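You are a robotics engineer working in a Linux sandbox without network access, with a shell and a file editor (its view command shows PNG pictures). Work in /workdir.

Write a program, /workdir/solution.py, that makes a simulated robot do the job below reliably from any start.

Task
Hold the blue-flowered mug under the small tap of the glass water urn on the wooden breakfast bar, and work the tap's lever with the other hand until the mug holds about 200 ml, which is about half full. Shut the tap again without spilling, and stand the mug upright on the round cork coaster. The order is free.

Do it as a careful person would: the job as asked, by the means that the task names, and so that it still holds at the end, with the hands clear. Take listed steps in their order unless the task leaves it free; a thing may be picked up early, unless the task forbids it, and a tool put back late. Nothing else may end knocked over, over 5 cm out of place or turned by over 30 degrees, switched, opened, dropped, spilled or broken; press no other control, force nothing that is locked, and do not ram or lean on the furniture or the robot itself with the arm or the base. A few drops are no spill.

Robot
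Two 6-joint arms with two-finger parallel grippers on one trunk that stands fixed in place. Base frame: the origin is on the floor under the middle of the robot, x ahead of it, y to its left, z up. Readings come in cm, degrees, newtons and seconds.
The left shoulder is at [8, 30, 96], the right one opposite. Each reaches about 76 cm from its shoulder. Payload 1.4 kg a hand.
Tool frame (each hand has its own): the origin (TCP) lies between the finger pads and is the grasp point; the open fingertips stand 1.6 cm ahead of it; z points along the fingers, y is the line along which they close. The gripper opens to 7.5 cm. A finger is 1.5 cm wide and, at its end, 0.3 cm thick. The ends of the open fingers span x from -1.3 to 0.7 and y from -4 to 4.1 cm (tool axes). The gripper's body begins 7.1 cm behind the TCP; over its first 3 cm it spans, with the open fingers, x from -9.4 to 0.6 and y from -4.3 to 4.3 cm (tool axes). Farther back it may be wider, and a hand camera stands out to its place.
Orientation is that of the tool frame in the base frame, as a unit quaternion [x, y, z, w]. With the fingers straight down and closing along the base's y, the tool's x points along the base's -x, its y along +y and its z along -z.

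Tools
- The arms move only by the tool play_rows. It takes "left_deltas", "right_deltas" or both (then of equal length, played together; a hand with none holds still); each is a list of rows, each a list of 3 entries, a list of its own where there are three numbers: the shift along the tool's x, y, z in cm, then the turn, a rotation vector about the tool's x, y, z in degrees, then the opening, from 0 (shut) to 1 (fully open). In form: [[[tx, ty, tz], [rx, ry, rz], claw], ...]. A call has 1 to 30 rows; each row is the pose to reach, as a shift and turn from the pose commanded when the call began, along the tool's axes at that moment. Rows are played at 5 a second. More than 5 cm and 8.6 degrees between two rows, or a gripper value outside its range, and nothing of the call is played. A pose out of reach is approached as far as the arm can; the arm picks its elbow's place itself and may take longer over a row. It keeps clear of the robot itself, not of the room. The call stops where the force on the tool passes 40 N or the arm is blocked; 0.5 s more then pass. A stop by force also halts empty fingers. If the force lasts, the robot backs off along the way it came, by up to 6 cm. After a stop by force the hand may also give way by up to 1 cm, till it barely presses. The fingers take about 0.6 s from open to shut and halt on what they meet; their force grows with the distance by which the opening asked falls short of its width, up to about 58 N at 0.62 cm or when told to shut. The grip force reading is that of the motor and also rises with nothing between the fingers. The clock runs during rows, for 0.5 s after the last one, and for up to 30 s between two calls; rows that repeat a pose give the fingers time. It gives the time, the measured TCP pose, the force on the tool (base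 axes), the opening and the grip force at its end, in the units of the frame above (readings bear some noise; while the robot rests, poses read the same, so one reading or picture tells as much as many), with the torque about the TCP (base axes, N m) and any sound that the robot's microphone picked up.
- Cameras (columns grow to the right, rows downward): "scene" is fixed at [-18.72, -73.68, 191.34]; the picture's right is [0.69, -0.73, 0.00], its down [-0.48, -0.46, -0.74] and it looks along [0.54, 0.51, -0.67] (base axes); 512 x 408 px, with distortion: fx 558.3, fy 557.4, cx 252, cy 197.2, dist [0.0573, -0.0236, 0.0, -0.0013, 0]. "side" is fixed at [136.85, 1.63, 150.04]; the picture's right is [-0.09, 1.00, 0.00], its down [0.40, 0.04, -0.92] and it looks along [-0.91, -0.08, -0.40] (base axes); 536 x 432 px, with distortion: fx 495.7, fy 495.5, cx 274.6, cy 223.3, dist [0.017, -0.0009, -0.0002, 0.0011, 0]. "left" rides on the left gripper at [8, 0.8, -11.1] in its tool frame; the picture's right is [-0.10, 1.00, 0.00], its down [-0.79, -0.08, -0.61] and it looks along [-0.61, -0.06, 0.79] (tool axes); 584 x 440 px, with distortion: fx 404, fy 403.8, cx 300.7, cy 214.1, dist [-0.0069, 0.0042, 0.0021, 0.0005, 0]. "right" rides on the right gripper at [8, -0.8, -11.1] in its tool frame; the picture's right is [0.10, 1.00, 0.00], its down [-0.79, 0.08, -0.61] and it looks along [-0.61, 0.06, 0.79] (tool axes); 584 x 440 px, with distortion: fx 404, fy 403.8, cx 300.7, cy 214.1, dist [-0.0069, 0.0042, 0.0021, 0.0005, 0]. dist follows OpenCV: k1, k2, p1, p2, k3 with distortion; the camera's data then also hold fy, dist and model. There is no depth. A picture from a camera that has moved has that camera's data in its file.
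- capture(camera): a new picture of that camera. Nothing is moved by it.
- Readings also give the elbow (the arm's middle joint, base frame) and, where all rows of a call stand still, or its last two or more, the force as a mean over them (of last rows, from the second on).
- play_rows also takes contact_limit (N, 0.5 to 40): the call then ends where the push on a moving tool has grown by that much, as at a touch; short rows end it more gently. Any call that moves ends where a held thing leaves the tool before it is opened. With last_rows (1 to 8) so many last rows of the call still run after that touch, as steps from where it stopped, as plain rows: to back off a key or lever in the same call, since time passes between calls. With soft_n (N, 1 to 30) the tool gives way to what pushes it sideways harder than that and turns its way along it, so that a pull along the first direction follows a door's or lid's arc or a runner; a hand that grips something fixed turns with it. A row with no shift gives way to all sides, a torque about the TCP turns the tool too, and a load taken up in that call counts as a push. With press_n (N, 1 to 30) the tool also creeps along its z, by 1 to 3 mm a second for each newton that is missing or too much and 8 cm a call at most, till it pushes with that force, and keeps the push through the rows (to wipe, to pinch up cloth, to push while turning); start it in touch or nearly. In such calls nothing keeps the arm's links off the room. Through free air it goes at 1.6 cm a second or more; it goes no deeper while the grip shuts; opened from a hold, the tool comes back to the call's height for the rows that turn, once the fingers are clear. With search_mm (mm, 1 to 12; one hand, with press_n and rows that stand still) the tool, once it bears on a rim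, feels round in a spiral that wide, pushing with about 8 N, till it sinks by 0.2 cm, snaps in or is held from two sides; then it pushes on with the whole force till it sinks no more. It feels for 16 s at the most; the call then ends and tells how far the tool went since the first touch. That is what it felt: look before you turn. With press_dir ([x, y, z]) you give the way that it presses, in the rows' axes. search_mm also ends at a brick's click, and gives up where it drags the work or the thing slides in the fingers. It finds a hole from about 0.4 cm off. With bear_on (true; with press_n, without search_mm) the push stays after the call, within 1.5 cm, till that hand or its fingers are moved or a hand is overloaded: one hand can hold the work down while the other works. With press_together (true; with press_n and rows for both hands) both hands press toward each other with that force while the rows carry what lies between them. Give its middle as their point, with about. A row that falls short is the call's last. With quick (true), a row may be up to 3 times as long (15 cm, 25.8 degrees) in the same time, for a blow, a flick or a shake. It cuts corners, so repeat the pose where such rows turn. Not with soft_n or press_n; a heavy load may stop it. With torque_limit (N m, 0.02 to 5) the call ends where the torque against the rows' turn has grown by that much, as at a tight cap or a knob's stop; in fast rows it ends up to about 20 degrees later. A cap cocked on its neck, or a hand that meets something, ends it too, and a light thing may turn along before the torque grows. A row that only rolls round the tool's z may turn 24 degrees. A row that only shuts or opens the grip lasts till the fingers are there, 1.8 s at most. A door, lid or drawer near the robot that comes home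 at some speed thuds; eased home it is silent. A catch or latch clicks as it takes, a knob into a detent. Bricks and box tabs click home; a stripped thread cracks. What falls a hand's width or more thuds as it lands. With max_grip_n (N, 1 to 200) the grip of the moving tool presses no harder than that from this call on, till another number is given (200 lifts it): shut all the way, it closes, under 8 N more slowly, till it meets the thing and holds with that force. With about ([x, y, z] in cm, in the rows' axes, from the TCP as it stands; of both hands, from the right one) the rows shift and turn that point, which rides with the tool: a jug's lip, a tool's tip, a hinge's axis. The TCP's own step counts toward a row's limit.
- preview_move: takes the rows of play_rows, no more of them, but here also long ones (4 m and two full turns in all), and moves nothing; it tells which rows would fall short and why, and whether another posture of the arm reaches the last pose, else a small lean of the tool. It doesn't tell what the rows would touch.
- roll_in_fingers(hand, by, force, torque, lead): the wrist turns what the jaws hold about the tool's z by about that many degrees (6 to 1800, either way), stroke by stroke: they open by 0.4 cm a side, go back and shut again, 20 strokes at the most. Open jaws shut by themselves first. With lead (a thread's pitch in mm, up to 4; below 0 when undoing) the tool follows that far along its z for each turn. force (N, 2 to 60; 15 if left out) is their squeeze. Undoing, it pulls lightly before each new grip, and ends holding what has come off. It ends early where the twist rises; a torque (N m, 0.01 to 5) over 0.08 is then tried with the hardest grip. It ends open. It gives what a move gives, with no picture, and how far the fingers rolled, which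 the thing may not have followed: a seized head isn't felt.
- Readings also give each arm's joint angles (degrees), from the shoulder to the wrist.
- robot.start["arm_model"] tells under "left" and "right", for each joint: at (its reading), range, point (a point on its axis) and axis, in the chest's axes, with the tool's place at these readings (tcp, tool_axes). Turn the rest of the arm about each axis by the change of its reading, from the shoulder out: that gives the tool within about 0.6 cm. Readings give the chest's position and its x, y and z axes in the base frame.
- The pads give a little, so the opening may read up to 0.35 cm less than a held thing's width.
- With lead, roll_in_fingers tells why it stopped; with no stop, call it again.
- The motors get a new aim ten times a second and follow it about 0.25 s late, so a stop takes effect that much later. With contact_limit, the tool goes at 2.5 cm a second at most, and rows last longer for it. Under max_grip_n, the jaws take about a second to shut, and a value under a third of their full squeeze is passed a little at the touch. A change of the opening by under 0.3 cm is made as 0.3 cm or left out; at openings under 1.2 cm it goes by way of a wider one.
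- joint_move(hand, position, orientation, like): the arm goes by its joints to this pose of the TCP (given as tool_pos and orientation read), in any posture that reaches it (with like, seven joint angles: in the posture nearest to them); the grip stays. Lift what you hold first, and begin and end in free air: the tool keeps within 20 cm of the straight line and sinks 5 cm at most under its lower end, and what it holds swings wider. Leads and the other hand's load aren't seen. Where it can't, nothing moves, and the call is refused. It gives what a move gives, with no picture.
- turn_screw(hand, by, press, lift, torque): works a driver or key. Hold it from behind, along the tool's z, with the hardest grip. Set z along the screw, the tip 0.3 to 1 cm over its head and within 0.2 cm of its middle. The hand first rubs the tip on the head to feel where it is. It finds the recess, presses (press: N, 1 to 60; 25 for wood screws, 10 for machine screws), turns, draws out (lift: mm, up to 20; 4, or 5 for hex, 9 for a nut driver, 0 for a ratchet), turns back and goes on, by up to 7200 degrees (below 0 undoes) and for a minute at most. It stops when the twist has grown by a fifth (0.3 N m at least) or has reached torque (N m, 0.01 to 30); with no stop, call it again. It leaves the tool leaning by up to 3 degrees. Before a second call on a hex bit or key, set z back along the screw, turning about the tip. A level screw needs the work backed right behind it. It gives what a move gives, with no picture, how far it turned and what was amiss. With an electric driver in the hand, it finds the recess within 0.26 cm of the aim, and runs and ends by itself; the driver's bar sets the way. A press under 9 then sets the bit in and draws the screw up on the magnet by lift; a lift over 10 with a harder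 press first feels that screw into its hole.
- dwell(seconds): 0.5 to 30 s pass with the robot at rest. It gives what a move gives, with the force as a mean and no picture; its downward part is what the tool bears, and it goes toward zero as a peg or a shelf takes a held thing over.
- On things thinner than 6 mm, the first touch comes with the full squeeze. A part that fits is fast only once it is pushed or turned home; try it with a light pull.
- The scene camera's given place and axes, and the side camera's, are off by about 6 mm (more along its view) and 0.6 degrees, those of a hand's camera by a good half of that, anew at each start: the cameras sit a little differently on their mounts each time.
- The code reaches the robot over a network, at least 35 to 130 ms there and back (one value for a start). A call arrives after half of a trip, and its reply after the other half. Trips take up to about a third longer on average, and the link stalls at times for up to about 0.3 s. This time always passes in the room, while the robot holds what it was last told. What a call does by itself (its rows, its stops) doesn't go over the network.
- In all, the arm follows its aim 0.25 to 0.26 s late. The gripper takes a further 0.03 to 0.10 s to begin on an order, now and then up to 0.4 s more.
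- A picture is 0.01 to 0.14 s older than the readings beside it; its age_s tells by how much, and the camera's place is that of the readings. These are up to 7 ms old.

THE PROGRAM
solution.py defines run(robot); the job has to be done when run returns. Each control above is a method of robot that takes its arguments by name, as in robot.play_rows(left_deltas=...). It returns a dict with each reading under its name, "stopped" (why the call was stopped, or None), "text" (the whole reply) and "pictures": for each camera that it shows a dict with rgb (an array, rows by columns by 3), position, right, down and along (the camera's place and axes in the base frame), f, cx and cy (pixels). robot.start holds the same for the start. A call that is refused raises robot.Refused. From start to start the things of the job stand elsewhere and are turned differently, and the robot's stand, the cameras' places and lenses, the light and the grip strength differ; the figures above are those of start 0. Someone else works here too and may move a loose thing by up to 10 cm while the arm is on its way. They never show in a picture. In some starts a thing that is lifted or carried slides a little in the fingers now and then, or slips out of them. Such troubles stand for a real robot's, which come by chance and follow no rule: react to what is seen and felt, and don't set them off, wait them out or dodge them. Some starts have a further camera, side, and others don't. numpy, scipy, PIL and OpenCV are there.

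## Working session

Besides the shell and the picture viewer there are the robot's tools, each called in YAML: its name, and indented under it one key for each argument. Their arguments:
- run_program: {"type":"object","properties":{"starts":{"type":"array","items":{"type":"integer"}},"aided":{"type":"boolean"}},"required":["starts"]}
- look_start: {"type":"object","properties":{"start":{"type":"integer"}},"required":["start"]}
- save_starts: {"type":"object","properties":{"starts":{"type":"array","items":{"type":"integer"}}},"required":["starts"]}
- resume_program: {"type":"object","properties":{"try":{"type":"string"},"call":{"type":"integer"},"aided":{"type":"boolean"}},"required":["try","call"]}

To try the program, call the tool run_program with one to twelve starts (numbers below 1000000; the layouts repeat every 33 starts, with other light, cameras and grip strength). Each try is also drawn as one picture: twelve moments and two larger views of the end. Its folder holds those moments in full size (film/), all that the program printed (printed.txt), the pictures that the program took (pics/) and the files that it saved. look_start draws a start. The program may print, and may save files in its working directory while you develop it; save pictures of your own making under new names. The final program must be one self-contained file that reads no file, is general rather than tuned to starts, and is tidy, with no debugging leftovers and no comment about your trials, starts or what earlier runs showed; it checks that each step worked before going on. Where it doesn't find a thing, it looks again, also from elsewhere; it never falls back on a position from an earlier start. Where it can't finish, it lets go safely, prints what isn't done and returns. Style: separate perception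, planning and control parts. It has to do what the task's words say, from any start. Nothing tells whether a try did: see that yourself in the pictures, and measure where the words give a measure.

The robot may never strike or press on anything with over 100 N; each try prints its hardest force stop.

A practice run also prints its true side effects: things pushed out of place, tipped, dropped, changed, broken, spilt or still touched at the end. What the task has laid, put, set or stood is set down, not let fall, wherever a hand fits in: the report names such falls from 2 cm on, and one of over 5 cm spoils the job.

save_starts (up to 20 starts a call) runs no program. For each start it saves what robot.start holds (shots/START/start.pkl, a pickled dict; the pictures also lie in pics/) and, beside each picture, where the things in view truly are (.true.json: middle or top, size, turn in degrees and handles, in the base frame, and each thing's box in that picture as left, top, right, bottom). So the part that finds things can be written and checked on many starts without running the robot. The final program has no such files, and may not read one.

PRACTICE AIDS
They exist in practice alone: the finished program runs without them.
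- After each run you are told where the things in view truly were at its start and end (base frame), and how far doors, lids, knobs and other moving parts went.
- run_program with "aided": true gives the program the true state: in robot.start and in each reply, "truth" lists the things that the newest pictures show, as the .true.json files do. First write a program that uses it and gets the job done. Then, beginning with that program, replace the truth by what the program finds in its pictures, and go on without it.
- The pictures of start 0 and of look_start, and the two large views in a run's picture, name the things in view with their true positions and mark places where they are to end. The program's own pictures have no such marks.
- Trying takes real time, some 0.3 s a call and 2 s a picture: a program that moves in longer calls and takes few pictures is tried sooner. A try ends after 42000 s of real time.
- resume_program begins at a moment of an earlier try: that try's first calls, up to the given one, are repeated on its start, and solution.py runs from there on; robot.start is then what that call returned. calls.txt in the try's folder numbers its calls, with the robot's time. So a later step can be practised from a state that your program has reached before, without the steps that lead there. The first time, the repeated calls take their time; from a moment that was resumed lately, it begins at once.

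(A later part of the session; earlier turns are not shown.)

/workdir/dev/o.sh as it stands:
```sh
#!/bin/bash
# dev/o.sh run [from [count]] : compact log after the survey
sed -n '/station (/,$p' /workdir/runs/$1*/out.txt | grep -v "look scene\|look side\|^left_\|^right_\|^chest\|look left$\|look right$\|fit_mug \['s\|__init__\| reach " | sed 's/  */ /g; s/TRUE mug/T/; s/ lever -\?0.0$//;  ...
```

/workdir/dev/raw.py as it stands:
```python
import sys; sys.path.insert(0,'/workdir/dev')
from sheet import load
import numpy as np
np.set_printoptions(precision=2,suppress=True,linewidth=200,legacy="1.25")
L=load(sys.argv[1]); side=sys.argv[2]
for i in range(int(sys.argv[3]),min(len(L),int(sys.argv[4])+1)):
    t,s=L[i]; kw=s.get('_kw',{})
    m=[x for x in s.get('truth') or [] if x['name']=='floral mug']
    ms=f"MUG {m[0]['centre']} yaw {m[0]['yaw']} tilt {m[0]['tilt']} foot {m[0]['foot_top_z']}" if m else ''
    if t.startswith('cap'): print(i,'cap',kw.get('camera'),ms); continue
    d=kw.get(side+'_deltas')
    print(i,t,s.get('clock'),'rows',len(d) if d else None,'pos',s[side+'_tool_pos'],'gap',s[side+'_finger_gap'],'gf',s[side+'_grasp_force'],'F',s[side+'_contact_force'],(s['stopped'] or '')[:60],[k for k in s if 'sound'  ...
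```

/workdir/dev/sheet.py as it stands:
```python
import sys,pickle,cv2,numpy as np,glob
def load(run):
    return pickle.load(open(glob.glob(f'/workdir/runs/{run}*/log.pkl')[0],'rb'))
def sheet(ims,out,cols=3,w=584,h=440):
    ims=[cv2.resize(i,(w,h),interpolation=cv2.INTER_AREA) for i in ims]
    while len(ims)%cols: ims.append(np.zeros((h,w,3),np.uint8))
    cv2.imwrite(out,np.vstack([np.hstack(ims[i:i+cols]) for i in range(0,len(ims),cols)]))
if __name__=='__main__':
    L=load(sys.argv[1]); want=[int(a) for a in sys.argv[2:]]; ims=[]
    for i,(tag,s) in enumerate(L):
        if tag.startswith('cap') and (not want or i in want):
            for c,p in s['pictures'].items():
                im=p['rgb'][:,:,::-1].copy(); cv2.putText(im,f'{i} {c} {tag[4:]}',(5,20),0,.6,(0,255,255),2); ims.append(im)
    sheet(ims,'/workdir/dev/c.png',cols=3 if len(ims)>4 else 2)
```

run_program:
  starts: [264,269,270,272,276,278,280,282,284,286,291,293]
  aided: true

```text
start 264: the program ran to its end; ended at 257 s after 149 calls; force stops 0; side effects: none; picture: runs/042_start264/film.png
truly, at the start (base frame, cm): floral mug middle [62.4, -31.7, 100.0], turned 22.0 degrees; cork coaster middle [69.8, 10.4, 95.3], turned -142.0 degrees; water filter urn tap middle [57.9, -13.4, 113.1], turned to 0.0 degrees (shut 0.0, open 80.0)
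truly, at the end (base frame, cm): floral mug middle [67.8, 11.4, 100.7], turned 140.0 degrees; cork coaster middle [69.8, 10.4, 95.3], turned -142.0 degrees; water filter urn tap middle [57.9, -13.3, 113.1], turned to -0.0 degrees (shut 0.0, open 80.0)
truly, parts that move: water filter urn tap turns from 0 (shut) to 80 (open) degrees: 0 at the start, 0 to 34.9 on the way, -0 at the end
Could not fill the mug this time, as the mug is not where it was.
The mug stands on the coaster with about 203 ml of water.

start 269: the program ran to its end; ended at 492 s after 285 calls; force stops 0; side effects: spilled 55 ml or g; something was spilt; picture: runs/042_start269/film.png
truly, at the start (base frame, cm): floral mug middle [59.8, -17.2, 100.0], turned 97.0 degrees; cork coaster middle [55.4, 21.9, 95.3], turned -172.0 degrees; water filter urn tap middle [49.0, 1.0, 113.1], turned to 0.0 degrees (shut 0.0, open 80.0)
truly, at the end (base frame, cm): floral mug middle [53.7, 22.6, 100.7], turned 135.0 degrees; cork coaster middle [55.4, 21.9, 95.3], turned -172.0 degrees; water filter urn tap middle [49.6, 1.3, 113.1], turned to 5.9 degrees (shut 0.0, open 80.0)
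truly, parts that move: water filter urn tap turns from 0 (shut) to 80 (open) degrees: 0 at the start, 0 to 34.5 on the way, 5.9 at the end
Could not fill the mug this time, as the mug has slipped.
Could not fill the mug this time, as the mug has slipped.
Could not fill the mug this time, as the mug has slipped.
Could not fill the mug this time, as the mug has slipped.
Could not fill the mug this time, as the mug has slipped.
Could not fill the mug this time, as the mug is not where it was.
The mug stands on the coaster with about 196 ml of water.

start 270: the program ran to its end; ended at 286 s after 151 calls; force stops 0; side effects: none; picture: runs/042_start270/film.png
truly, at the start (base frame, cm): floral mug middle [64.7, -26.9, 100.0], turned -167.0 degrees; cork coaster middle [74.9, 15.4, 95.3], turned 105.0 degrees
truly, at the end (base frame, cm): floral mug middle [72.7, 15.7, 100.7], turned 152.0 degrees; cork coaster middle [75.0, 15.5, 95.3], turned 105.0 degrees; water filter urn tap middle [62.9, -9.8, 113.1], turned to -0.0 degrees (shut 0.0, open 80.0)
truly, parts that move: water filter urn tap turns from 0 (shut) to 80 (open) degrees: 0 at the start, 0 to 34.9 on the way, -0 at the end
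Could not fill the mug this time, as the mug is not where it was.
Could not fill the mug this time, as the mug has slipped.
Could not stand it on the coaster this time, as a move ended early (stopped in row 3 (left hand): the arm was blocked; the commanded pose is now the measured one).
The mug stands on the coaster with about 199 ml of water.

start 272: the program ran to its end; ended at 318 s after 202 calls; force stops 0; side effects: none; picture: runs/042_start272/film.png
truly, at the start (base frame, cm): floral mug middle [56.7, -32.7, 100.0], turned -33.0 degrees; cork coaster middle [75.3, 12.9, 95.3], turned -63.0 degrees; water filter urn tap middle [60.4, -7.4, 113.1], turned to 0.0 degrees (shut 0.0, open 80.0)
truly, at the end (base frame, cm): floral mug middle [72.9, 13.1, 100.7], turned 159.0 degrees; cork coaster middle [75.3, 12.9, 95.3], turned -63.0 degrees
truly, parts that move: water filter urn tap turns from 0 (shut) to 80 (open) degrees: 0 at the start, 0 to 21.7 on the way, -0 at the end
Could not fill the mug this time, as the mug is not where it was.
The mug stands on the coaster with about 193 ml of water.

start 276: the program ran to its end; ended at 421 s after 254 calls; force stops 0; side effects: none; picture: runs/042_start276/film.png
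truly, at the start (base frame, cm): floral mug middle [66.3, -41.5, 100.0], turned -30.0 degrees; cork coaster middle [63.7, -1.5, 95.3], turned -82.0 degrees; water filter urn tap middle [54.6, -19.0, 113.1], turned to 0.0 degrees (shut 0.0, open 80.0); water filter urn middle [66.2, -19.0, 107.5], turned -90.0 degrees
truly, at the end (base frame, cm): floral mug middle [62.2, -0.6, 100.7], turned 116.0 degrees; cork coaster middle [63.7, -1.5, 95.3], turned -82.0 degrees; water filter urn tap middle [54.6, -18.6, 113.1], turned to -0.0 degrees (shut 0.0, open 80.0); water filter urn middle [66.2, -18.9, 107.5], turned -92.0 degrees
truly, parts that move: water filter urn tap turns from 0 (shut) to 80 (open) degrees: 0 at the start, 0 to 34.5 on the way, -0 at the end
Could not fill the mug this time, as a move ended early (stopped in row 3 (left hand): the arm was blocked; the commanded pose is now the measured one).
Could not fill the mug this time, as a move ended early (stopped in row 2 (left hand): the arm was blocked; the commanded pose is now the measured one).
Could not fill the mug this time, as a move ended early (stopped in row 2 (left hand): the arm was blocked; the commanded pose is now the measured one).
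The mug stands on the coaster with about 201 ml of water.

start 278: the program ran to its end; ended at 405 s after 238 calls; force stops 0; side effects: none; picture: runs/042_start278/film.png
truly, at the start (base frame, cm): floral mug middle [60.4, -20.7, 100.0], turned -178.0 degrees; cork coaster middle [53.8, 23.6, 95.3], turned -14.0 degrees; water filter urn tap middle [49.0, 1.0, 113.1], turned to 0.0 degrees (shut 0.0, open 80.0)
truly, at the end (base frame, cm): floral mug middle [51.9, 24.5, 100.7], turned 135.0 degrees; cork coaster middle [53.8, 23.6, 95.3], turned -14.0 degrees; water filter urn tap middle [48.9, 1.4, 113.1], turned to -0.0 degrees (shut 0.0, open 80.0)
truly, parts that move: water filter urn tap turns from 0 (shut) to 80 (open) degrees: 0 at the start, 0 to 34.4 on the way, -0 at the end
Could not fill the mug this time, as the mug has slipped.
Could not fill the mug this time, as the mug has slipped.
Could not fill the mug this time, as the mug has slipped.
Could not fill the mug this time, as the mug has slipped.
The mug stands on the coaster with about 199 ml of water.

start 280: the program ran to its end; ended at 278 s after 166 calls; force stops 0; side effects: none; picture: runs/042_start280/film.png
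truly, at the start (base frame, cm): floral mug middle [51.9, -15.2, 100.0], turned -4.0 degrees; cork coaster middle [54.0, 19.7, 95.3], turned 61.0 degrees; water filter urn tap middle [48.1, 1.0, 113.1], turned to 0.0 degrees (shut 0.0, open 80.0)
truly, at the end (base frame, cm): floral mug middle [52.4, 20.8, 100.7], turned 129.0 degrees; cork coaster middle [54.0, 19.7, 95.3], turned 61.0 degrees; water filter urn tap middle [48.1, 1.4, 113.1], turned to -0.0 degrees (shut 0.0, open 80.0)
truly, parts that move: water filter urn tap turns from 0 (shut) to 80 (open) degrees: 0 at the start, 0 to 34.9 on the way, -0 at the end
Could not fill the mug this time, as the mug is not where it was.
The mug stands on the coaster with about 205 ml of water.

start 282: the program ran to its end; ended at 387 s after 234 calls; force stops 0; side effects: none; picture: runs/042_start282/film.png
truly, at the start (base frame, cm): floral mug middle [53.0, -27.2, 100.0], turned -2.0 degrees; cork coaster middle [70.9, 17.1, 95.3], turned -36.0 degrees; water filter urn tap middle [58.4, -0.4, 113.1], turned to 0.0 degrees (shut 0.0, open 80.0)
truly, at the end (base frame, cm): floral mug middle [68.6, 17.3, 100.7], turned 161.0 degrees; cork coaster middle [70.9, 17.1, 95.3], turned -36.0 degrees
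truly, parts that move: water filter urn tap turns from 0 (shut) to 80 (open) degrees: 0 at the start, 0 to 27.3 on the way, -0 at the end
Could not fill the mug this time, as the mug is not where it was.
Could not stand it on the coaster this time, as the mug has slipped.
The mug stands on the coaster with about 199 ml of water.

start 284: the program ran to its end; ended at 306 s after 171 calls; force stops 0; side effects: none; picture: runs/042_start284/film.png
truly, at the start (base frame, cm): floral mug middle [59.0, -23.0, 100.0], turned -149.0 degrees; cork coaster middle [52.6, 14.6, 95.3], turned -23.0 degrees; water filter urn tap middle [51.7, -4.0, 113.1], turned to 0.0 degrees (shut 0.0, open 80.0)
truly, at the end (base frame, cm): floral mug middle [50.6, 15.9, 100.7], turned 124.0 degrees; cork coaster middle [52.6, 14.6, 95.3], turned -23.0 degrees; water filter urn tap middle [51.7, -3.9, 113.1], turned to -0.0 degrees (shut 0.0, open 80.0)
truly, parts that move: water filter urn tap turns from 0 (shut) to 80 (open) degrees: 0 at the start, 0 to 35.1 on the way, -0 at the end
Could not fill the mug this time, as the mug is not where it was.
Could not stand it on the coaster this time, as the mug has slipped.
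The mug stands on the coaster with about 210 ml of water.

start 286: the program ran to its end; ended at 473 s after 284 calls; force stops 0; side effects: none; picture: runs/042_start286/film.png
truly, at the start (base frame, cm): floral mug middle [59.9, -14.3, 100.0], turned 167.0 degrees; cork coaster middle [53.3, 23.7, 95.3], turned 8.0 degrees; water filter urn tap middle [54.6, 6.0, 113.1], turned to 0.0 degrees (shut 0.0, open 80.0)
truly, at the end (base frame, cm): floral mug middle [51.6, 24.9, 100.7], turned 124.0 degrees; cork coaster middle [53.3, 23.7, 95.3], turned 8.0 degrees; water filter urn tap middle [54.6, 6.0, 113.1], turned to -0.0 degrees (shut 0.0, open 80.0)
truly, parts that move: water filter urn tap turns from 0 (shut) to 80 (open) degrees: 0 at the start, 0 to 34.2 on the way, -0 at the end
Could not fill the mug this time, as the mug has slipped.
Could not fill the mug this time, as the mug has slipped.
Could not fill the mug this time, as the mug has slipped.
Could not fill the mug this time, as the mug is not where it was.
Could not fill the mug this time, as the mug is not where it was.
Could not fill the mug this time, as the mug is not where it was.
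The mug stands on the coaster with about 208 ml of water.

start 291: the program ran to its end; ended at 288 s after 183 calls; force stops 0; side effects: none; picture: runs/042_start291/film.png
truly, at the start (base frame, cm): floral mug middle [51.3, -31.1, 100.0], turned 118.0 degrees; cork coaster middle [71.3, 7.9, 95.3], turned -167.0 degrees
truly, at the end (base frame, cm): floral mug middle [68.7, 8.3, 100.7], turned 163.0 degrees; cork coaster middle [71.3, 7.9, 95.3], turned -167.0 degrees; water filter urn tap middle [56.6, -5.9, 113.1], turned to -0.0 degrees (shut 0.0, open 80.0); water filter urn middle [64.9, -14.0, 107.5], turned -135.0 degrees
truly, parts that move: water filter urn tap turns from 0 (shut) to 80 (open) degrees: 0 at the start, 0 to 27.3 on the way, -0 at the end
The mug stands on the coaster with about 201 ml of water.

start 293: the program ran to its end; ended at 263 s after 160 calls; force stops 0; side effects: none; picture: runs/042_start293/film.png
truly, at the start (base frame, cm): floral mug middle [62.1, -29.4, 100.0], turned -107.0 degrees; cork coaster middle [70.8, 9.9, 95.3], turned -145.0 degrees; water filter urn tap middle [57.2, -9.0, 113.1], turned to 0.0 degrees (shut 0.0, open 80.0); water filter urn middle [68.8, -9.0, 107.5], turned -90.0 degrees
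truly, at the end (base frame, cm): floral mug middle [69.5, 11.3, 100.7], turned 130.0 degrees; cork coaster middle [70.8, 9.8, 95.3], turned -145.0 degrees; water filter urn tap middle [57.2, -8.8, 113.1], turned to -0.0 degrees (shut 0.0, open 80.0)
truly, parts that move: water filter urn tap turns from 0 (shut) to 80 (open) degrees: 0 at the start, 0 to 35.1 on the way, -0 at the end
The mug stands on the coaster with about 203 ml of water.
```

```bash
cd /workdir && cp dev/solution_037.py solution.py && bash dev/o.sh 042_start269 | grep -v "pattern\|fit_mug\| handle " | tail -110
```

```text
 #145 [248.2] sight [48.65 0.74 95.08] yaw 69 tilt 0.0
 #147 [250.3] look right T [48.92 0.76 95. ] yaw 67.0 tilt 0
 #147 [250.3] sight [49.23 0.69 95.04] yaw 69 tilt 0.0
 #153 [257.7] fingers right 0.0 gap 0.71 F [-2.9, -1.9, 3.5] off [1.51 -1.68 -0.04]
 #154 [257.7] look right T [51.35 -0.52 95.3 ] yaw 74.0 tilt 5 lever 5.9
 #159 [262.6] look right T [50.42 0.19 96.2 ] yaw 73.0 tilt 11 lever 5.9
PRINT Could not fill the mug this time, as the mug has slipped.
#159 [262.6] set_down
 #162 [267.6] fingers right 4.4 gap 4.37 F [0.8, 0.2, -1.2] off [0.01 -0.3 0.32]
#164 [275.4] find_mug_again
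 #166 [280.0] look left T [51.15 -0.29 95. ] yaw 71.0 tilt 0 lever 5.9
 #169 [289.1] look right T [51.15 -0.29 95. ] yaw 71.0 tilt 0 lever 5.9
 find_mug 5.1
 station (0.8611949804459785, Station(grip='left', pitch=55, flank=0, heading=180.0), yaw=-90.0, pitch=80, angle=35))
 legs 1137 [('r', 74, 1, 0, [51.0, -1.0], 99), ('l', 55, 0, 180, [49.0, 1.0], 99)]
#172 [293.4] pick_up 'right', pitch=74, flank=1, heading=0.0)
 #174 [297.9] look right T [51.15 -0.29 95. ] yaw 71.0 tilt 0 lever 5.9
 #176 [297.9] sight [51.07 -0.57 94.95] yaw 69 tilt 0.0
 #178 [300.0] look right T [51.15 -0.29 95. ] yaw 71.0 tilt 0 lever 5.9
 #178 [300.0] sight [51.21 -0.29 94.93] yaw 69 tilt 0.0
 #183 [306.4] fingers right 0.0 gap 0.99 F [-1.7, -1.3, 0.0] off [0.08 -0.08 0.04]
 #184 [306.4] look right T [51.05 -0.29 95. ] yaw 71.0 tilt 0 lever 5.9
 #187 [309.4] look right T [51.86 0.91 96.7 ] yaw 83.0 tilt 5 lever 5.9
 #187 [309.4] check_hold [51.64 1.47 96.2 ] yaw 79 tilt 6.3 in hand [1.88 0.1 -0.22] [1.25 -6.53 9.89]
#187 [309.4] carry_along
 #189 [311.7] look right T [50.93 -0.3 96.8 ] yaw 88.0 tilt 1 lever 5.9
PRINT Could not fill the mug this time, as the mug has slipped.
#189 [311.7] set_down
 #192 [316.6] fingers right 4.4 gap 4.4 F [0.1, 0.2, 1.3] off [0.21 0.01 0.29]
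#194 [323.2] find_mug_again
 #196 [327.9] look left T [50.93 -0.5 95. ] yaw 88.0 tilt 0 lever 5.9
 #199 [337.4] look right T [50.93 -0.5 95. ] yaw 88.0 tilt 0 lever 5.9
 find_mug 5.26
 station (0.8611949804459785, Station(grip='left', pitch=55, flank=0, heading=180.0), yaw=-90.0, pitch=80, angle=35))
 legs 443 [('l', 55, 0, 180, [49.0, 1.0], 88)]
#202 [342.2] pick_up 'left', pitch=55, flank=0, heading=180.0)
 #204 [347.3] look left T [50.93 -0.5 95. ] yaw 88.0 tilt 0 lever 5.9
 #206 [347.3] sight [51.96 -0.21 94.87] yaw 87 tilt 0.0
 #208 [349.4] look left T [50.93 -0.5 95. ] yaw 88.0 tilt 0 lever 5.9
 #208 [349.4] sight [51.96 -0.27 94.78] yaw 87 tilt 0.0
 #210 [352.9] fingers left 0.0 gap 0.78 F [-0.8, 1.4, 0.1] off [0.07 0.03 0.03]
 #211 [352.9] look left T [50.87 -0.5 95. ] yaw 89.0 tilt 1 lever 5.9
 #214 [356.1] look left T [49.77 -0.4 96. ] yaw 89.0 tilt 14 lever 5.9
PRINT Could not fill the mug this time, as the mug has slipped.
#214 [356.1] set_down
 #217 [361.1] fingers left 4.4 gap 4.39 F [-3.9, 0.7, -1.3] off [0.06 0.84 0.54]
#219 [368.2] find_mug_again
 #221 [373.0] look left T [50.13 1.1 95. ] yaw 91.0 tilt 0 lever 5.9
 #224 [382.5] look right T [50.13 1.1 95. ] yaw 91.0 tilt 0 lever 5.9
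 find_mug 4.76
 station (0.8611949804459785, Station(grip='left', pitch=55, flank=0, heading=180.0), yaw=-90.0, pitch=80, angle=35))
 legs 344 [('l', 65, 0, 180, [49.0, 1.0], 106), ('l', 55, 0, 180, [49.0, 1.0], 91)]
#227 [387.2] pick_up 'left', pitch=65, flank=0, heading=180.0)
 #229 [392.7] look left T [50.13 1.1 95. ] yaw 91.0 tilt 0 lever 5.9
PRINT Could not fill the mug this time, as the mug is not where it was.
#229 [392.7] set_down
#230 [397.0] find_mug_again
 #232 [401.7] look left T [50.13 1.1 95. ] yaw 91.0 tilt 0 lever 5.9
 #235 [411.2] look right T [50.13 1.1 95. ] yaw 91.0 tilt 0 lever 5.9
 find_mug 4.69
 station (0.8611949804459785, Station(grip='left', pitch=55, flank=0, heading=180.0), yaw=-90.0, pitch=80, angle=35))
 legs 357 [('l', 55, 0, 180, [49.0, 1.0], 91)]
#238 [416.0] pick_up 'left', pitch=55, flank=0, heading=180.0)
 #240 [421.5] look left T [50.13 1.1 95. ] yaw 91.0 tilt 0 lever 5.9
 #242 [421.5] sight [51.2 1.51 94.89] yaw 90 tilt 0.0
 #244 [423.6] look left T [50.13 1.1 95. ] yaw 91.0 tilt 0 lever 5.9
 #244 [423.6] sight [51.2 1.36 94.8 ] yaw 90 tilt 0.0
 #246 [426.6] fingers left 0.0 gap 0.71 F [4.6, -0.2, 1.7] off [-0.11 -0.13 -0.01]
 #247 [426.6] look left T [50.1 1.1 95. ] yaw 90.0 tilt 0 lever 5.9
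 #251 [430.6] look left T [50.2 0.9 97. ] yaw 90.0 tilt 1 lever 5.9
 #251 [430.6] check_hold [51.33 1.44 96.74] yaw 90 tilt 0.5 in hand [0.14 -0.15 0.07] [0.08 0.41 -0.16]
#251 [430.6] carry_along
 #253 [432.8] look left T [47.3 0.6 97.1] yaw 90.0 tilt 1 lever 5.9
 #253 [432.8] check_hold [48.45 1.23 96.77] yaw 90 tilt 0.3 in hand [0.15 -0.12 0.06] [0.15 0.31 -0.32]
#255 [434.8] inspect
 #256 [434.8] look left T [47.6 0.6 97.2] yaw 90.0 tilt 2 lever 5.9
 #256 [434.8] check_hold [48.79 1.31 96.75] yaw 90 tilt 0.5 in hand [0.18 -0.14 0.03] [0.12 0.03 -0.31]
 #258 [439.4] look right T [47.6 0.6 97.2] yaw 90.0 tilt 2 lever 5.9
 fit_urn ['right'] [0.34 -0.6 -0.29 -0.03] 0.56 91
 #260 [441.0] look right T [48.63 1.5 96.9 ] yaw 91.0 tilt 1 lever 5.9
 fit_urn ['right'] [-0.17 -0.05 -0.02 -0.06] 0.56 91
 lever 8 0.85 0.93
 water [(2.85, 0.06)] lowest [1.75]
 #260 [441.0] inspect (0, None) expected 196 dose 628 urn [51.55 1.25 94.9 ] yaw 180 tilt 0.0
#261 [445.8] stand_on_coaster
 legs 87 [('l', 55, 0, 180, [56.0, 22.0], 135)]
#261 [445.8] carry_along
 #263 [449.3] look left T [47.23 5.3 96.7 ] yaw 91.0 tilt 1 lever 5.9
 #263 [449.3] check_hold [48.44 6.19 96.27] yaw 91 tilt 0.9 in hand [0.19 -0.16 0.03] [0.14 -0.02 -0.18]
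 #265 [452.0] look left T [47.88 10.26 97. ] yaw 113.0 tilt 2 lever 5.9
 #265 [452.0] check_hold [48.81 11.08 96.45] yaw 113 tilt 0.2 in hand [0.19 -0.15 0.03] [0.2 0.04 -0.1 ]
 #267 [454.7] look left T [51.05 15.16 97.3 ] yaw 125.0 tilt 2 lever 5.9
 #267 [454.7] check_hold [51.85 15.89 96.68] yaw 126 tilt 0.3 in hand [0.17 -0.14 0.04] [0.3 0.12 0.03]
 #269 [456.9] look left T [53.19 18.27 97.6 ] yaw 130.0 tilt 2 lever 5.9
 #269 [456.9] check_hold [53.9 18.88 96.96] yaw 131 tilt 0.6 in hand [0.15 -0.19 0.08] [0.24 0.46 0.45]
 #271 [459.3] look left T [55.11 21.19 97.8 ] yaw 135.0 tilt 1 lever 5.9
 #271 [459.3] check_hold [55.68 21.78 97.18] yaw 135 tilt 1.0 in hand [0.16 -0.1 0.09] [0.63 0.47 0.14]
 #274 [467.1] look right T [55.21 21.39 97.7 ] yaw 135.0 tilt 1 lever 5.9
 fit_coaster ['right'] [-0.47 -0.12 0.01] 1.0 40
 #274 [467.1] coaster_in [55.77 21.8 95.51] mug [55.83 21.83 97.14] TRUE [55.4, 21.9, 95.3]
 #276 [474.2] look left T [55.21 21.39 97.7 ] yaw 135.0 tilt 1 lever 5.9
 #276 [474.2] check_hold [55.73 21.86 97.04] yaw 136 tilt 1.1 in hand [0.2 -0.08 0.05] [0.86 0.14 0.34]
#278 [476.2] set_down
 #281 [481.5] fingers left 4.4 gap 4.4 F [-0.3, -0.2, 0.3] off [0.08 -0.17 0.01]
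 #284 [487.2] look left T [55.11 21.19 95.7 ] yaw 135.0 tilt 0 lever 5.9
 fit_coaster ['left'] [0.19 0.84 0.04] 0.99 40
 #284 [487.2] coaster_in [55.96 22.64 95.54] mug [55.77 21.8 95.5 ] TRUE [55.4, 21.9, 95.3]
#284 [487.2] set_down
PRINT The mug stands on the coaster with about 196 ml of water.
END 491.6 286 112
```

View /workdir/runs/042_start269/film.png

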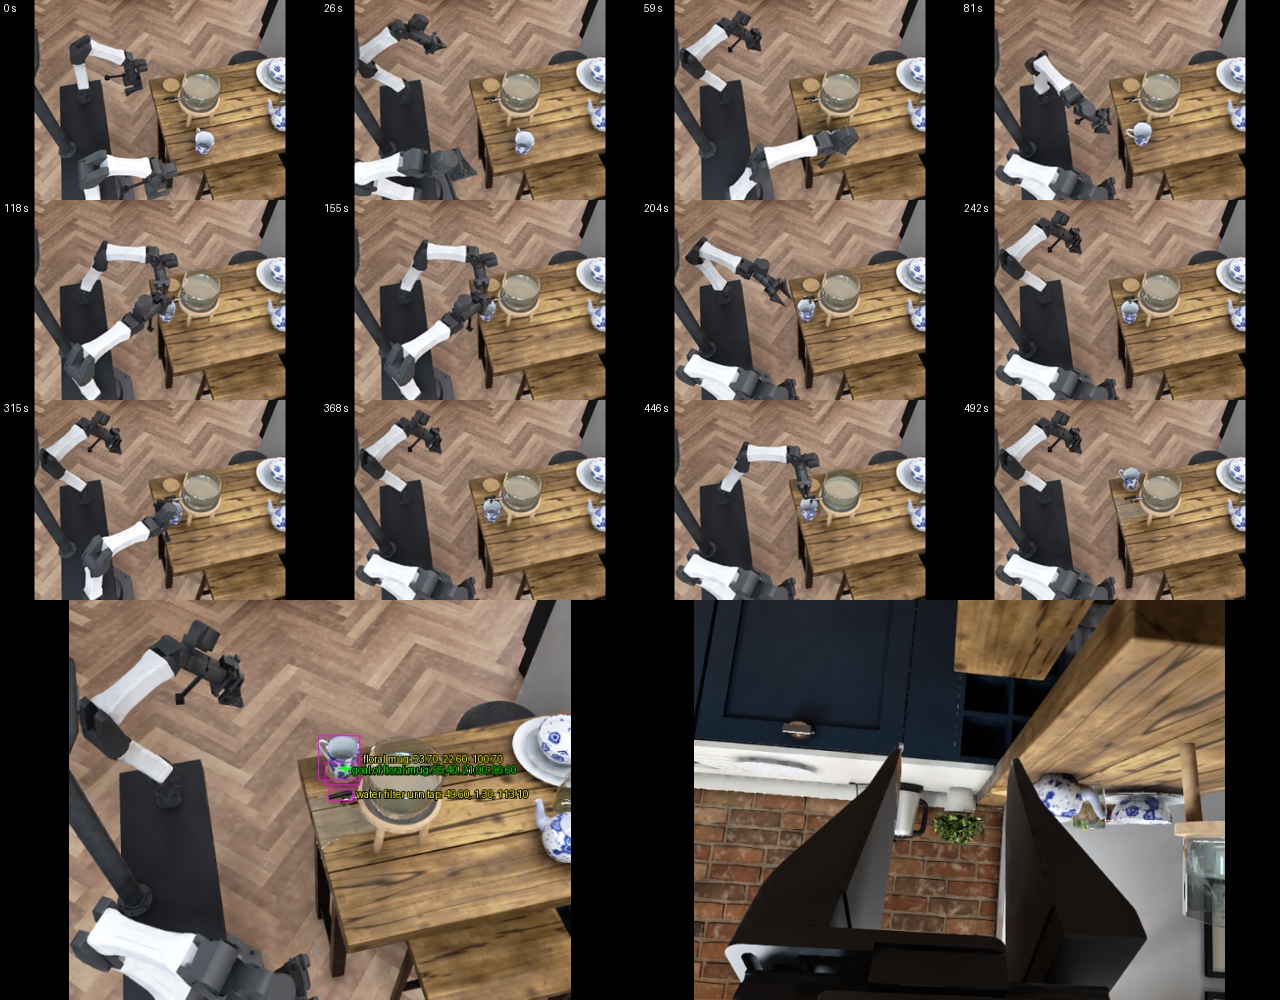

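```bash
cd /workdir && bash dev/o.sh 042_start269 | grep -v "fit_mug\| handle " | sed -n '/#9[0-9] /,/#160 /p' | head -90; cd dev; python3 raw.py 042_start269 right 144 162
```

```text
 #91 [144.3] look right T [47.63 1.1 96.8 ] yaw 88.0 tilt 3
 fit_urn ['right'] [0.32 -0.19 0.15 -0.02] 0.61 82
 #94 [148.4] fingers right 0.0 gap 0.77 F [-2.8, -3.2, 0.1] off [0.04 0.15 -0.25]
 #95 [148.4] look left T [47.53 1.1 96.8 ] yaw 88.0 tilt 3 lever 0.3
 pattern [0.35 1.17 -0.09 0. 0.01 0.01] 0.97 723
 #95 [148.4] check_hold [48.83 2.08 96.33] yaw 89 tilt 1.6 in hand [1.33 -0.12 -1.19] [-0.25 -11.52 0.12]
 #96 [150.5] swing 0.0 -> 35.0 got 34.3 T [0.26, -0.08, -0.17] F [1.8, 2.3, -0.1]
#98 [158.8] shut 0.3383416402035664 1.0633550021887572
 #99 [160.6] swing 34.3 -> -2.2 got -1.0 T [0.34, -0.04, 0.54] F [-3.0, -7.4, 0.0]
 #100 [161.7] fingers right 3.0 gap 2.98 F [-1.5, -1.7, 0.0] off [-0.3 0.28 0.01]
#101 [163.5] inspect
 #102 [163.5] look left T [47.43 1.4 96.1 ] yaw 88.0 tilt 12
 pattern [-0.12 9.29 -0.21 0.09 0.01 0.07] 0.93 723
PRINT Could not fill the mug this time, as the mug has slipped.
#102 [163.5] set_down
 #105 [168.5] fingers left 4.4 gap 4.39 F [0.8, -0.3, 2.0] off [0.01 -0.08 1.18]
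#108 [181.3] find_mug_again
 #110 [186.0] look left T [47.62 2.22 95. ] yaw 82.0 tilt 0
 #113 [195.0] look right T [47.62 2.22 95. ] yaw 82.0 tilt 0
 find_mug 5.41
 station (0.8611949804459785, Station(grip='left', pitch=55, flank=0, heading=180.0), yaw=-90.0, pitch=80, angle=35))
 legs 681 [('l', 74, -1, 225, [47.0, 2.0], 98), ('l', 55, 0, 180, [49.0, 1.0], 98)]
#116 [199.4] pick_up 'left', pitch=74, flank=-1, heading=225.0)
 #118 [204.0] look left T [47.62 2.22 95. ] yaw 82.0 tilt 0
 #120 [204.0] sight [48.46 2.32 94.88] yaw 82 tilt 0.0
 #122 [206.3] look left T [47.62 2.22 95. ] yaw 82.0 tilt 0
 #122 [206.3] sight [48.34 2.67 94.75] yaw 82 tilt 0.0
 #124 [209.7] fingers left 0.0 gap 1.14 F [-1.7, 2.7, 1.4] off [0.14 -0.04 0.13]
 #125 [209.7] look left T [47.66 2.4 95. ] yaw 86.0 tilt 1
 #128 [212.7] look left T [48.52 1.19 96.4 ] yaw 73.0 tilt 7
 pattern [1.15 0.04 0.3 0.06 -0.02 -0.05] 0.28 531
PRINT Could not fill the mug this time, as the mug has slipped.
#128 [212.7] set_down
 #131 [217.7] fingers left 4.4 gap 4.4 F [0.8, -0.2, 2.1] off [0.29 -0.2 0.52]
#133 [224.3] find_mug_again
 #135 [229.0] look left T [48.92 0.76 95. ] yaw 67.0 tilt 0
 #138 [238.0] look right T [48.92 0.76 95. ] yaw 67.0 tilt 0
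 find_mug 5.04
 station (0.8611949804459785, Station(grip='left', pitch=55, flank=0, heading=180.0), yaw=-90.0, pitch=80, angle=35))
 legs 780 [('r', 74, -1, 285, [49.0, 0.0], 99), ('l', 55, 0, 180, [49.0, 1.0], 99)]
#141 [242.4] pick_up 'right', pitch=74, flank=-1, heading=285.0)
 #143 [248.2] look right T [48.92 0.76 95. ] yaw 67.0 tilt 0
 #145 [248.2] sight [48.65 0.74 95.08] yaw 69 tilt 0.0
 #147 [250.3] look right T [48.92 0.76 95. ] yaw 67.0 tilt 0
 #147 [250.3] sight [49.23 0.69 95.04] yaw 69 tilt 0.0
 #153 [257.7] fingers right 0.0 gap 0.71 F [-2.9, -1.9, 3.5] off [1.51 -1.68 -0.04]
 #154 [257.7] look right T [51.35 -0.52 95.3 ] yaw 74.0 tilt 5 lever 5.9
 #159 [262.6] look right T [50.42 0.19 96.2 ] yaw 73.0 tilt 11 lever 5.9
 pattern [-0.26 -0.71 0.61 -0.04 -0.02 0.07] 0.33 418
PRINT Could not fill the mug this time, as the mug has slipped.
#159 [262.6] set_down
 #162 [267.6] fingers right 4.4 gap 4.37 F [0.8, 0.2, -1.2] off [0.01 -0.3 0.32]
#164 [275.4] find_mug_again
 #166 [280.0] look left T [51.15 -0.29 95. ] yaw 71.0 tilt 0 lever 5.9
 #169 [289.1] look right T [51.15 -0.29 95. ] yaw 71.0 tilt 0 lever 5.9
 find_mug 5.1
 station (0.8611949804459785, Station(grip='left', pitch=55, flank=0, heading=180.0), yaw=-90.0, pitch=80, angle=35))
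 legs 1137 [('r', 74, 1, 0, [51.0, -1.0], 99), ('l', 55, 0, 180, [49.0, 1.0], 99)]
#172 [293.4] pick_up 'right', pitch=74, flank=1, heading=0.0)
 #174 [297.9] look right T [51.15 -0.29 95. ] yaw 71.0 tilt 0 lever 5.9
 #176 [297.9] sight [51.07 -0.57 94.95] yaw 69 tilt 0.0
 #178 [300.0] look right T [51.15 -0.29 95. ] yaw 71.0 tilt 0 lever 5.9
 #178 [300.0] sight [51.21 -0.29 94.93] yaw 69 tilt 0.0
 #183 [306.4] fingers right 0.0 gap 0.99 F [-1.7, -1.3, 0.0] off [0.08 -0.08 0.04]
 #184 [306.4] look right T [51.05 -0.29 95. ] yaw 71.0 tilt 0 lever 5.9
 #187 [309.4] look right T [51.86 0.91 96.7 ] yaw 83.0 tilt 5 lever 5.9
 pattern [-8.77 -6.88 -2.32 0.12 -0.05 0.03] 0.81 571
 #187 [309.4] check_hold [51.64 1.47 96.2 ] yaw 79 tilt 6.3 in hand [1.88 0.1 -0.22] [1.25 -6.53 9.89]
#187 [309.4] carry_along
 #189 [311.7] look right T [50.93 -0.3 96.8 ] yaw 88.0 tilt 1 lever 5.9
 pattern [-2.62 0.16 -0.65 0. -0.05 0.02] 0.89 571
PRINT Could not fill the mug this time, as the mug has slipped.
#189 [311.7] set_down
 #192 [316.6] fingers right 4.4 gap 4.4 F [0.1, 0.2, 1.3] off [0.21 0.01 0.29]
#194 [323.2] find_mug_again
 #196 [327.9] look left T [50.93 -0.5 95. ] yaw 88.0 tilt 0 lever 5.9
 #199 [337.4] look right T [50.93 -0.5 95. ] yaw 88.0 tilt 0 lever 5.9
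 find_mug 5.26
 station (0.8611949804459785, Station(grip='left', pitch=55, flank=0, heading=180.0), yaw=-90.0, pitch=80, angle=35))
 legs 443 [('l', 55, 0, 180, [49.0, 1.0], 88)]
#202 [342.2] pick_up 'left', pitch=55, flank=0, heading=180.0)
 #204 [347.3] look left T [50.93 -0.5 95. ] yaw 88.0 tilt 0 lever 5.9
 #206 [347.3] sight [51.96 -0.21 94.87] yaw 87 tilt 0.0
 #208 [349.4] look left T [50.93 -0.5 95. ] yaw 88.0 tilt 0 lever 5.9
 #208 [349.4] sight [51.96 -0.27 94.78] yaw 87 tilt 0.0
 #210 [352.9] fingers left 0.0 gap 0.78 F [-0.8, 1.4, 0.1] off [0.07 0.03 0.03]
 #211 [352.9] look left T [50.87 -0.5 95. ] yaw 89.0 tilt 1 lever 5.9
 #214 [356.1] look left T [49.77 -0.4 96. ] yaw 89.0 tilt 14 lever 5.9
 pattern [-1.3 15.9 -0.07 0.11 0.01 0.02] 0.92 738
PRINT Could not fill the mug this time, as the mug has slipped.
144 cap scene MUG [49.7, 2.6, 100.0] yaw 67.0 tilt 0 foot [95.0, 105.0]
145 cap side MUG [49.7, 2.6, 100.0] yaw 67.0 tilt 0 foot [95.0, 105.0]
146 play_rows 250.3 rows 6 pos [46.0, -2.77, 107.3] gap 4.39 gf 0.0 F [-3.1, -3.2, -1.4]  [] MUG [49.7, 2.6, 100.0] yaw 67.0 tilt 0 foot [95.0, 105.0]
147 cap right MUG [49.7, 2.6, 100.0] yaw 67.0 tilt 0 foot [95.0, 105.0]
148 play_rows 252.6 rows 8 pos [48.49, -1.8, 105.26] gap 4.35 gf 0.1 F [-13.5, -4.3, 1.6]  [] MUG [49.7, 2.6, 100.0] yaw 67.0 tilt 0 foot [95.0, 105.0]
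149 play_rows 253.5 rows 2 pos [48.71, -1.47, 105.2] gap 4.39 gf 0.5 F [-17.0, -4.9, -0.2]  [] MUG [49.7, 2.6, 100.0] yaw 67.0 tilt 0 foot [95.0, 105.0]
150 play_rows 254.5 rows 2 pos [48.91, -1.34, 105.16] gap 4.39 gf 0.9 F [-19.0, -1.5, 1.4]  [] MUG [49.7, 2.7, 100.0] yaw 67.0 tilt 1 foot [94.9, 105.2]
151 play_rows 255.4 rows 2 pos [49.13, -1.35, 105.09] gap 4.4 gf 1.2 F [-16.0, 2.5, 4.1]  [] MUG [49.7, 2.7, 100.0] yaw 67.0 tilt 1 foot [94.9, 105.2]
152 play_rows 256.4 rows 2 pos [49.12, -1.36, 105.05] gap 4.4 gf 1.4 F [-16.0, -0.1, 4.1]  [] MUG [49.7, 2.7, 100.0] yaw 67.0 tilt 1 foot [94.9, 105.2]
153 play_rows 257.7 rows 2 pos [51.32, -4.7, 104.68] gap 0.71 gf 50.9 F [-2.9, -1.9, 3.5]  [] MUG [51.9, 1.4, 100.3] yaw 74.0 tilt 5 foot [94.8, 105.9]
154 cap right MUG [51.9, 1.4, 100.3] yaw 74.0 tilt 5 foot [94.8, 105.9]
155 play_rows 259.8 rows 7 pos [51.39, -5.04, 105.86] gap 0.61 gf 51.0 F [-3.2, -2.2, -6.9]  [] MUG [52.6, 0.0, 100.3] yaw 68.0 tilt 10 foot [94.1, 106.5]
156 play_rows 260.7 rows 2 pos [50.76, -4.06, 105.98] gap 0.59 gf 51.5 F [6.7, 5.1, -0.9]  [] MUG [52.0, 0.7, 100.3] yaw 70.0 tilt 11 foot [93.9, 106.6]
157 play_rows 261.7 rows 2 pos [49.94, -2.93, 106.04] gap 0.59 gf 51.6 F [0.7, -0.1, -7.2]  [] MUG [50.8, 1.9, 100.2] yaw 73.0 tilt 11 foot [93.9, 106.6]
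158 play_rows 262.6 rows 2 pos [50.02, -2.94, 106.79] gap 0.59 gf 51.0 F [5.8, 6.6, -3.2]  [] MUG [51.0, 2.1, 101.1] yaw 73.0 tilt 11 foot [94.8, 107.3]
159 cap right MUG [51.0, 2.1, 101.2] yaw 73.0 tilt 11 foot [94.9, 107.4]
160 play_rows 264.7 rows 7 pos [49.88, -3.18, 105.71] gap 0.59 gf 50.7 F [3.4, 4.1, -1.4]  [] MUG [51.0, 2.2, 100.3] yaw 72.0 tilt 10 foot [94.3, 106.4]
161 play_rows 266.4 rows 6 pos [49.81, -3.46, 105.36] gap 0.58 gf 50.6 F [1.9, 1.5, 2.6]  [] MUG [51.0, 2.0, 100.4] yaw 72.0 tilt 9 foot [94.6, 106.1]
162 play_rows 267.6 rows 2 pos [49.64, -3.59, 104.79] gap 4.37 gf 0.1 F [0.8, 0.2, -1.2]  [] MUG [51.8, 1.6, 100.0] yaw 71.0 tilt 0 foot [95.0, 105.0]
```

```bash
cd /workdir && python3 dev/t80.py 042; grep -h -c "" runs/042_start269/out.txt; grep -n "lever [0-9]* [0-9.]* [0-9.]*$" runs/042_start269/out.txt; python3 dev/sheet.py 042_start269 147 154 159 166 169 260
```

```text
042_start269 gap,rim,tilt [-3.18 11.7   5.  ] coaster gap 8.0
042_start284 gap,rim,tilt [ 0.29 12.    1.  ] coaster gap 8.5
042_start280 gap,rim,tilt [ 1.01 11.5   1.  ] coaster gap 6.1
042_start291 gap,rim,tilt [ 1.23 12.3   1.  ] coaster gap 9.8
042_start278 gap,rim,tilt [ 1.56 12.3   1.  ] coaster gap 10.1
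042_start293 gap,rim,tilt [ 1.65 11.1   2.  ] coaster gap 4.6
042_start276 gap,rim,tilt [ 1.89 13.8   1.  ] coaster gap 3.9
042_start286 gap,rim,tilt [ 2.1 12.1  2. ] coaster gap 9.1
042_start282 gap,rim,tilt [ 2.6 11.1  7. ] coaster gap 13.5
042_start270 gap,rim,tilt [ 3.26 11.2   1.  ] coaster gap 11.2
042_start272 gap,rim,tilt [ 3.53 11.3   1.  ] coaster gap 16.3
042_start264 gap,rim,tilt [ 3.57 11.3   5.  ] coaster gap 9.7
12 runs; min gap percentiles [-3.18  0.36  1.17  1.77  2.76] coaster 3.9263494951463986
station x,y,gap,rim,tilt 26
[[ 1.66 -1.01 -0.26 11.4   0.  ]
 [ 1.78 -0.8  -0.12 11.45  0.25]
 [ 2.15 -0.65  0.24 11.7   1.  ]
 [ 2.51 -0.35  0.61 11.8   1.  ]
 [ 2.83 -0.17  0.91 11.9   1.  ]
 [ 3.17  0.42  1.25 12.18  6.  ]
 [ 3.17  0.88  1.26 12.4   8.  ]]
436
122:   lever 3 0.76 1.1
148:   lever 4 0.84 1.17
398:   lever 8 0.85 0.93
```

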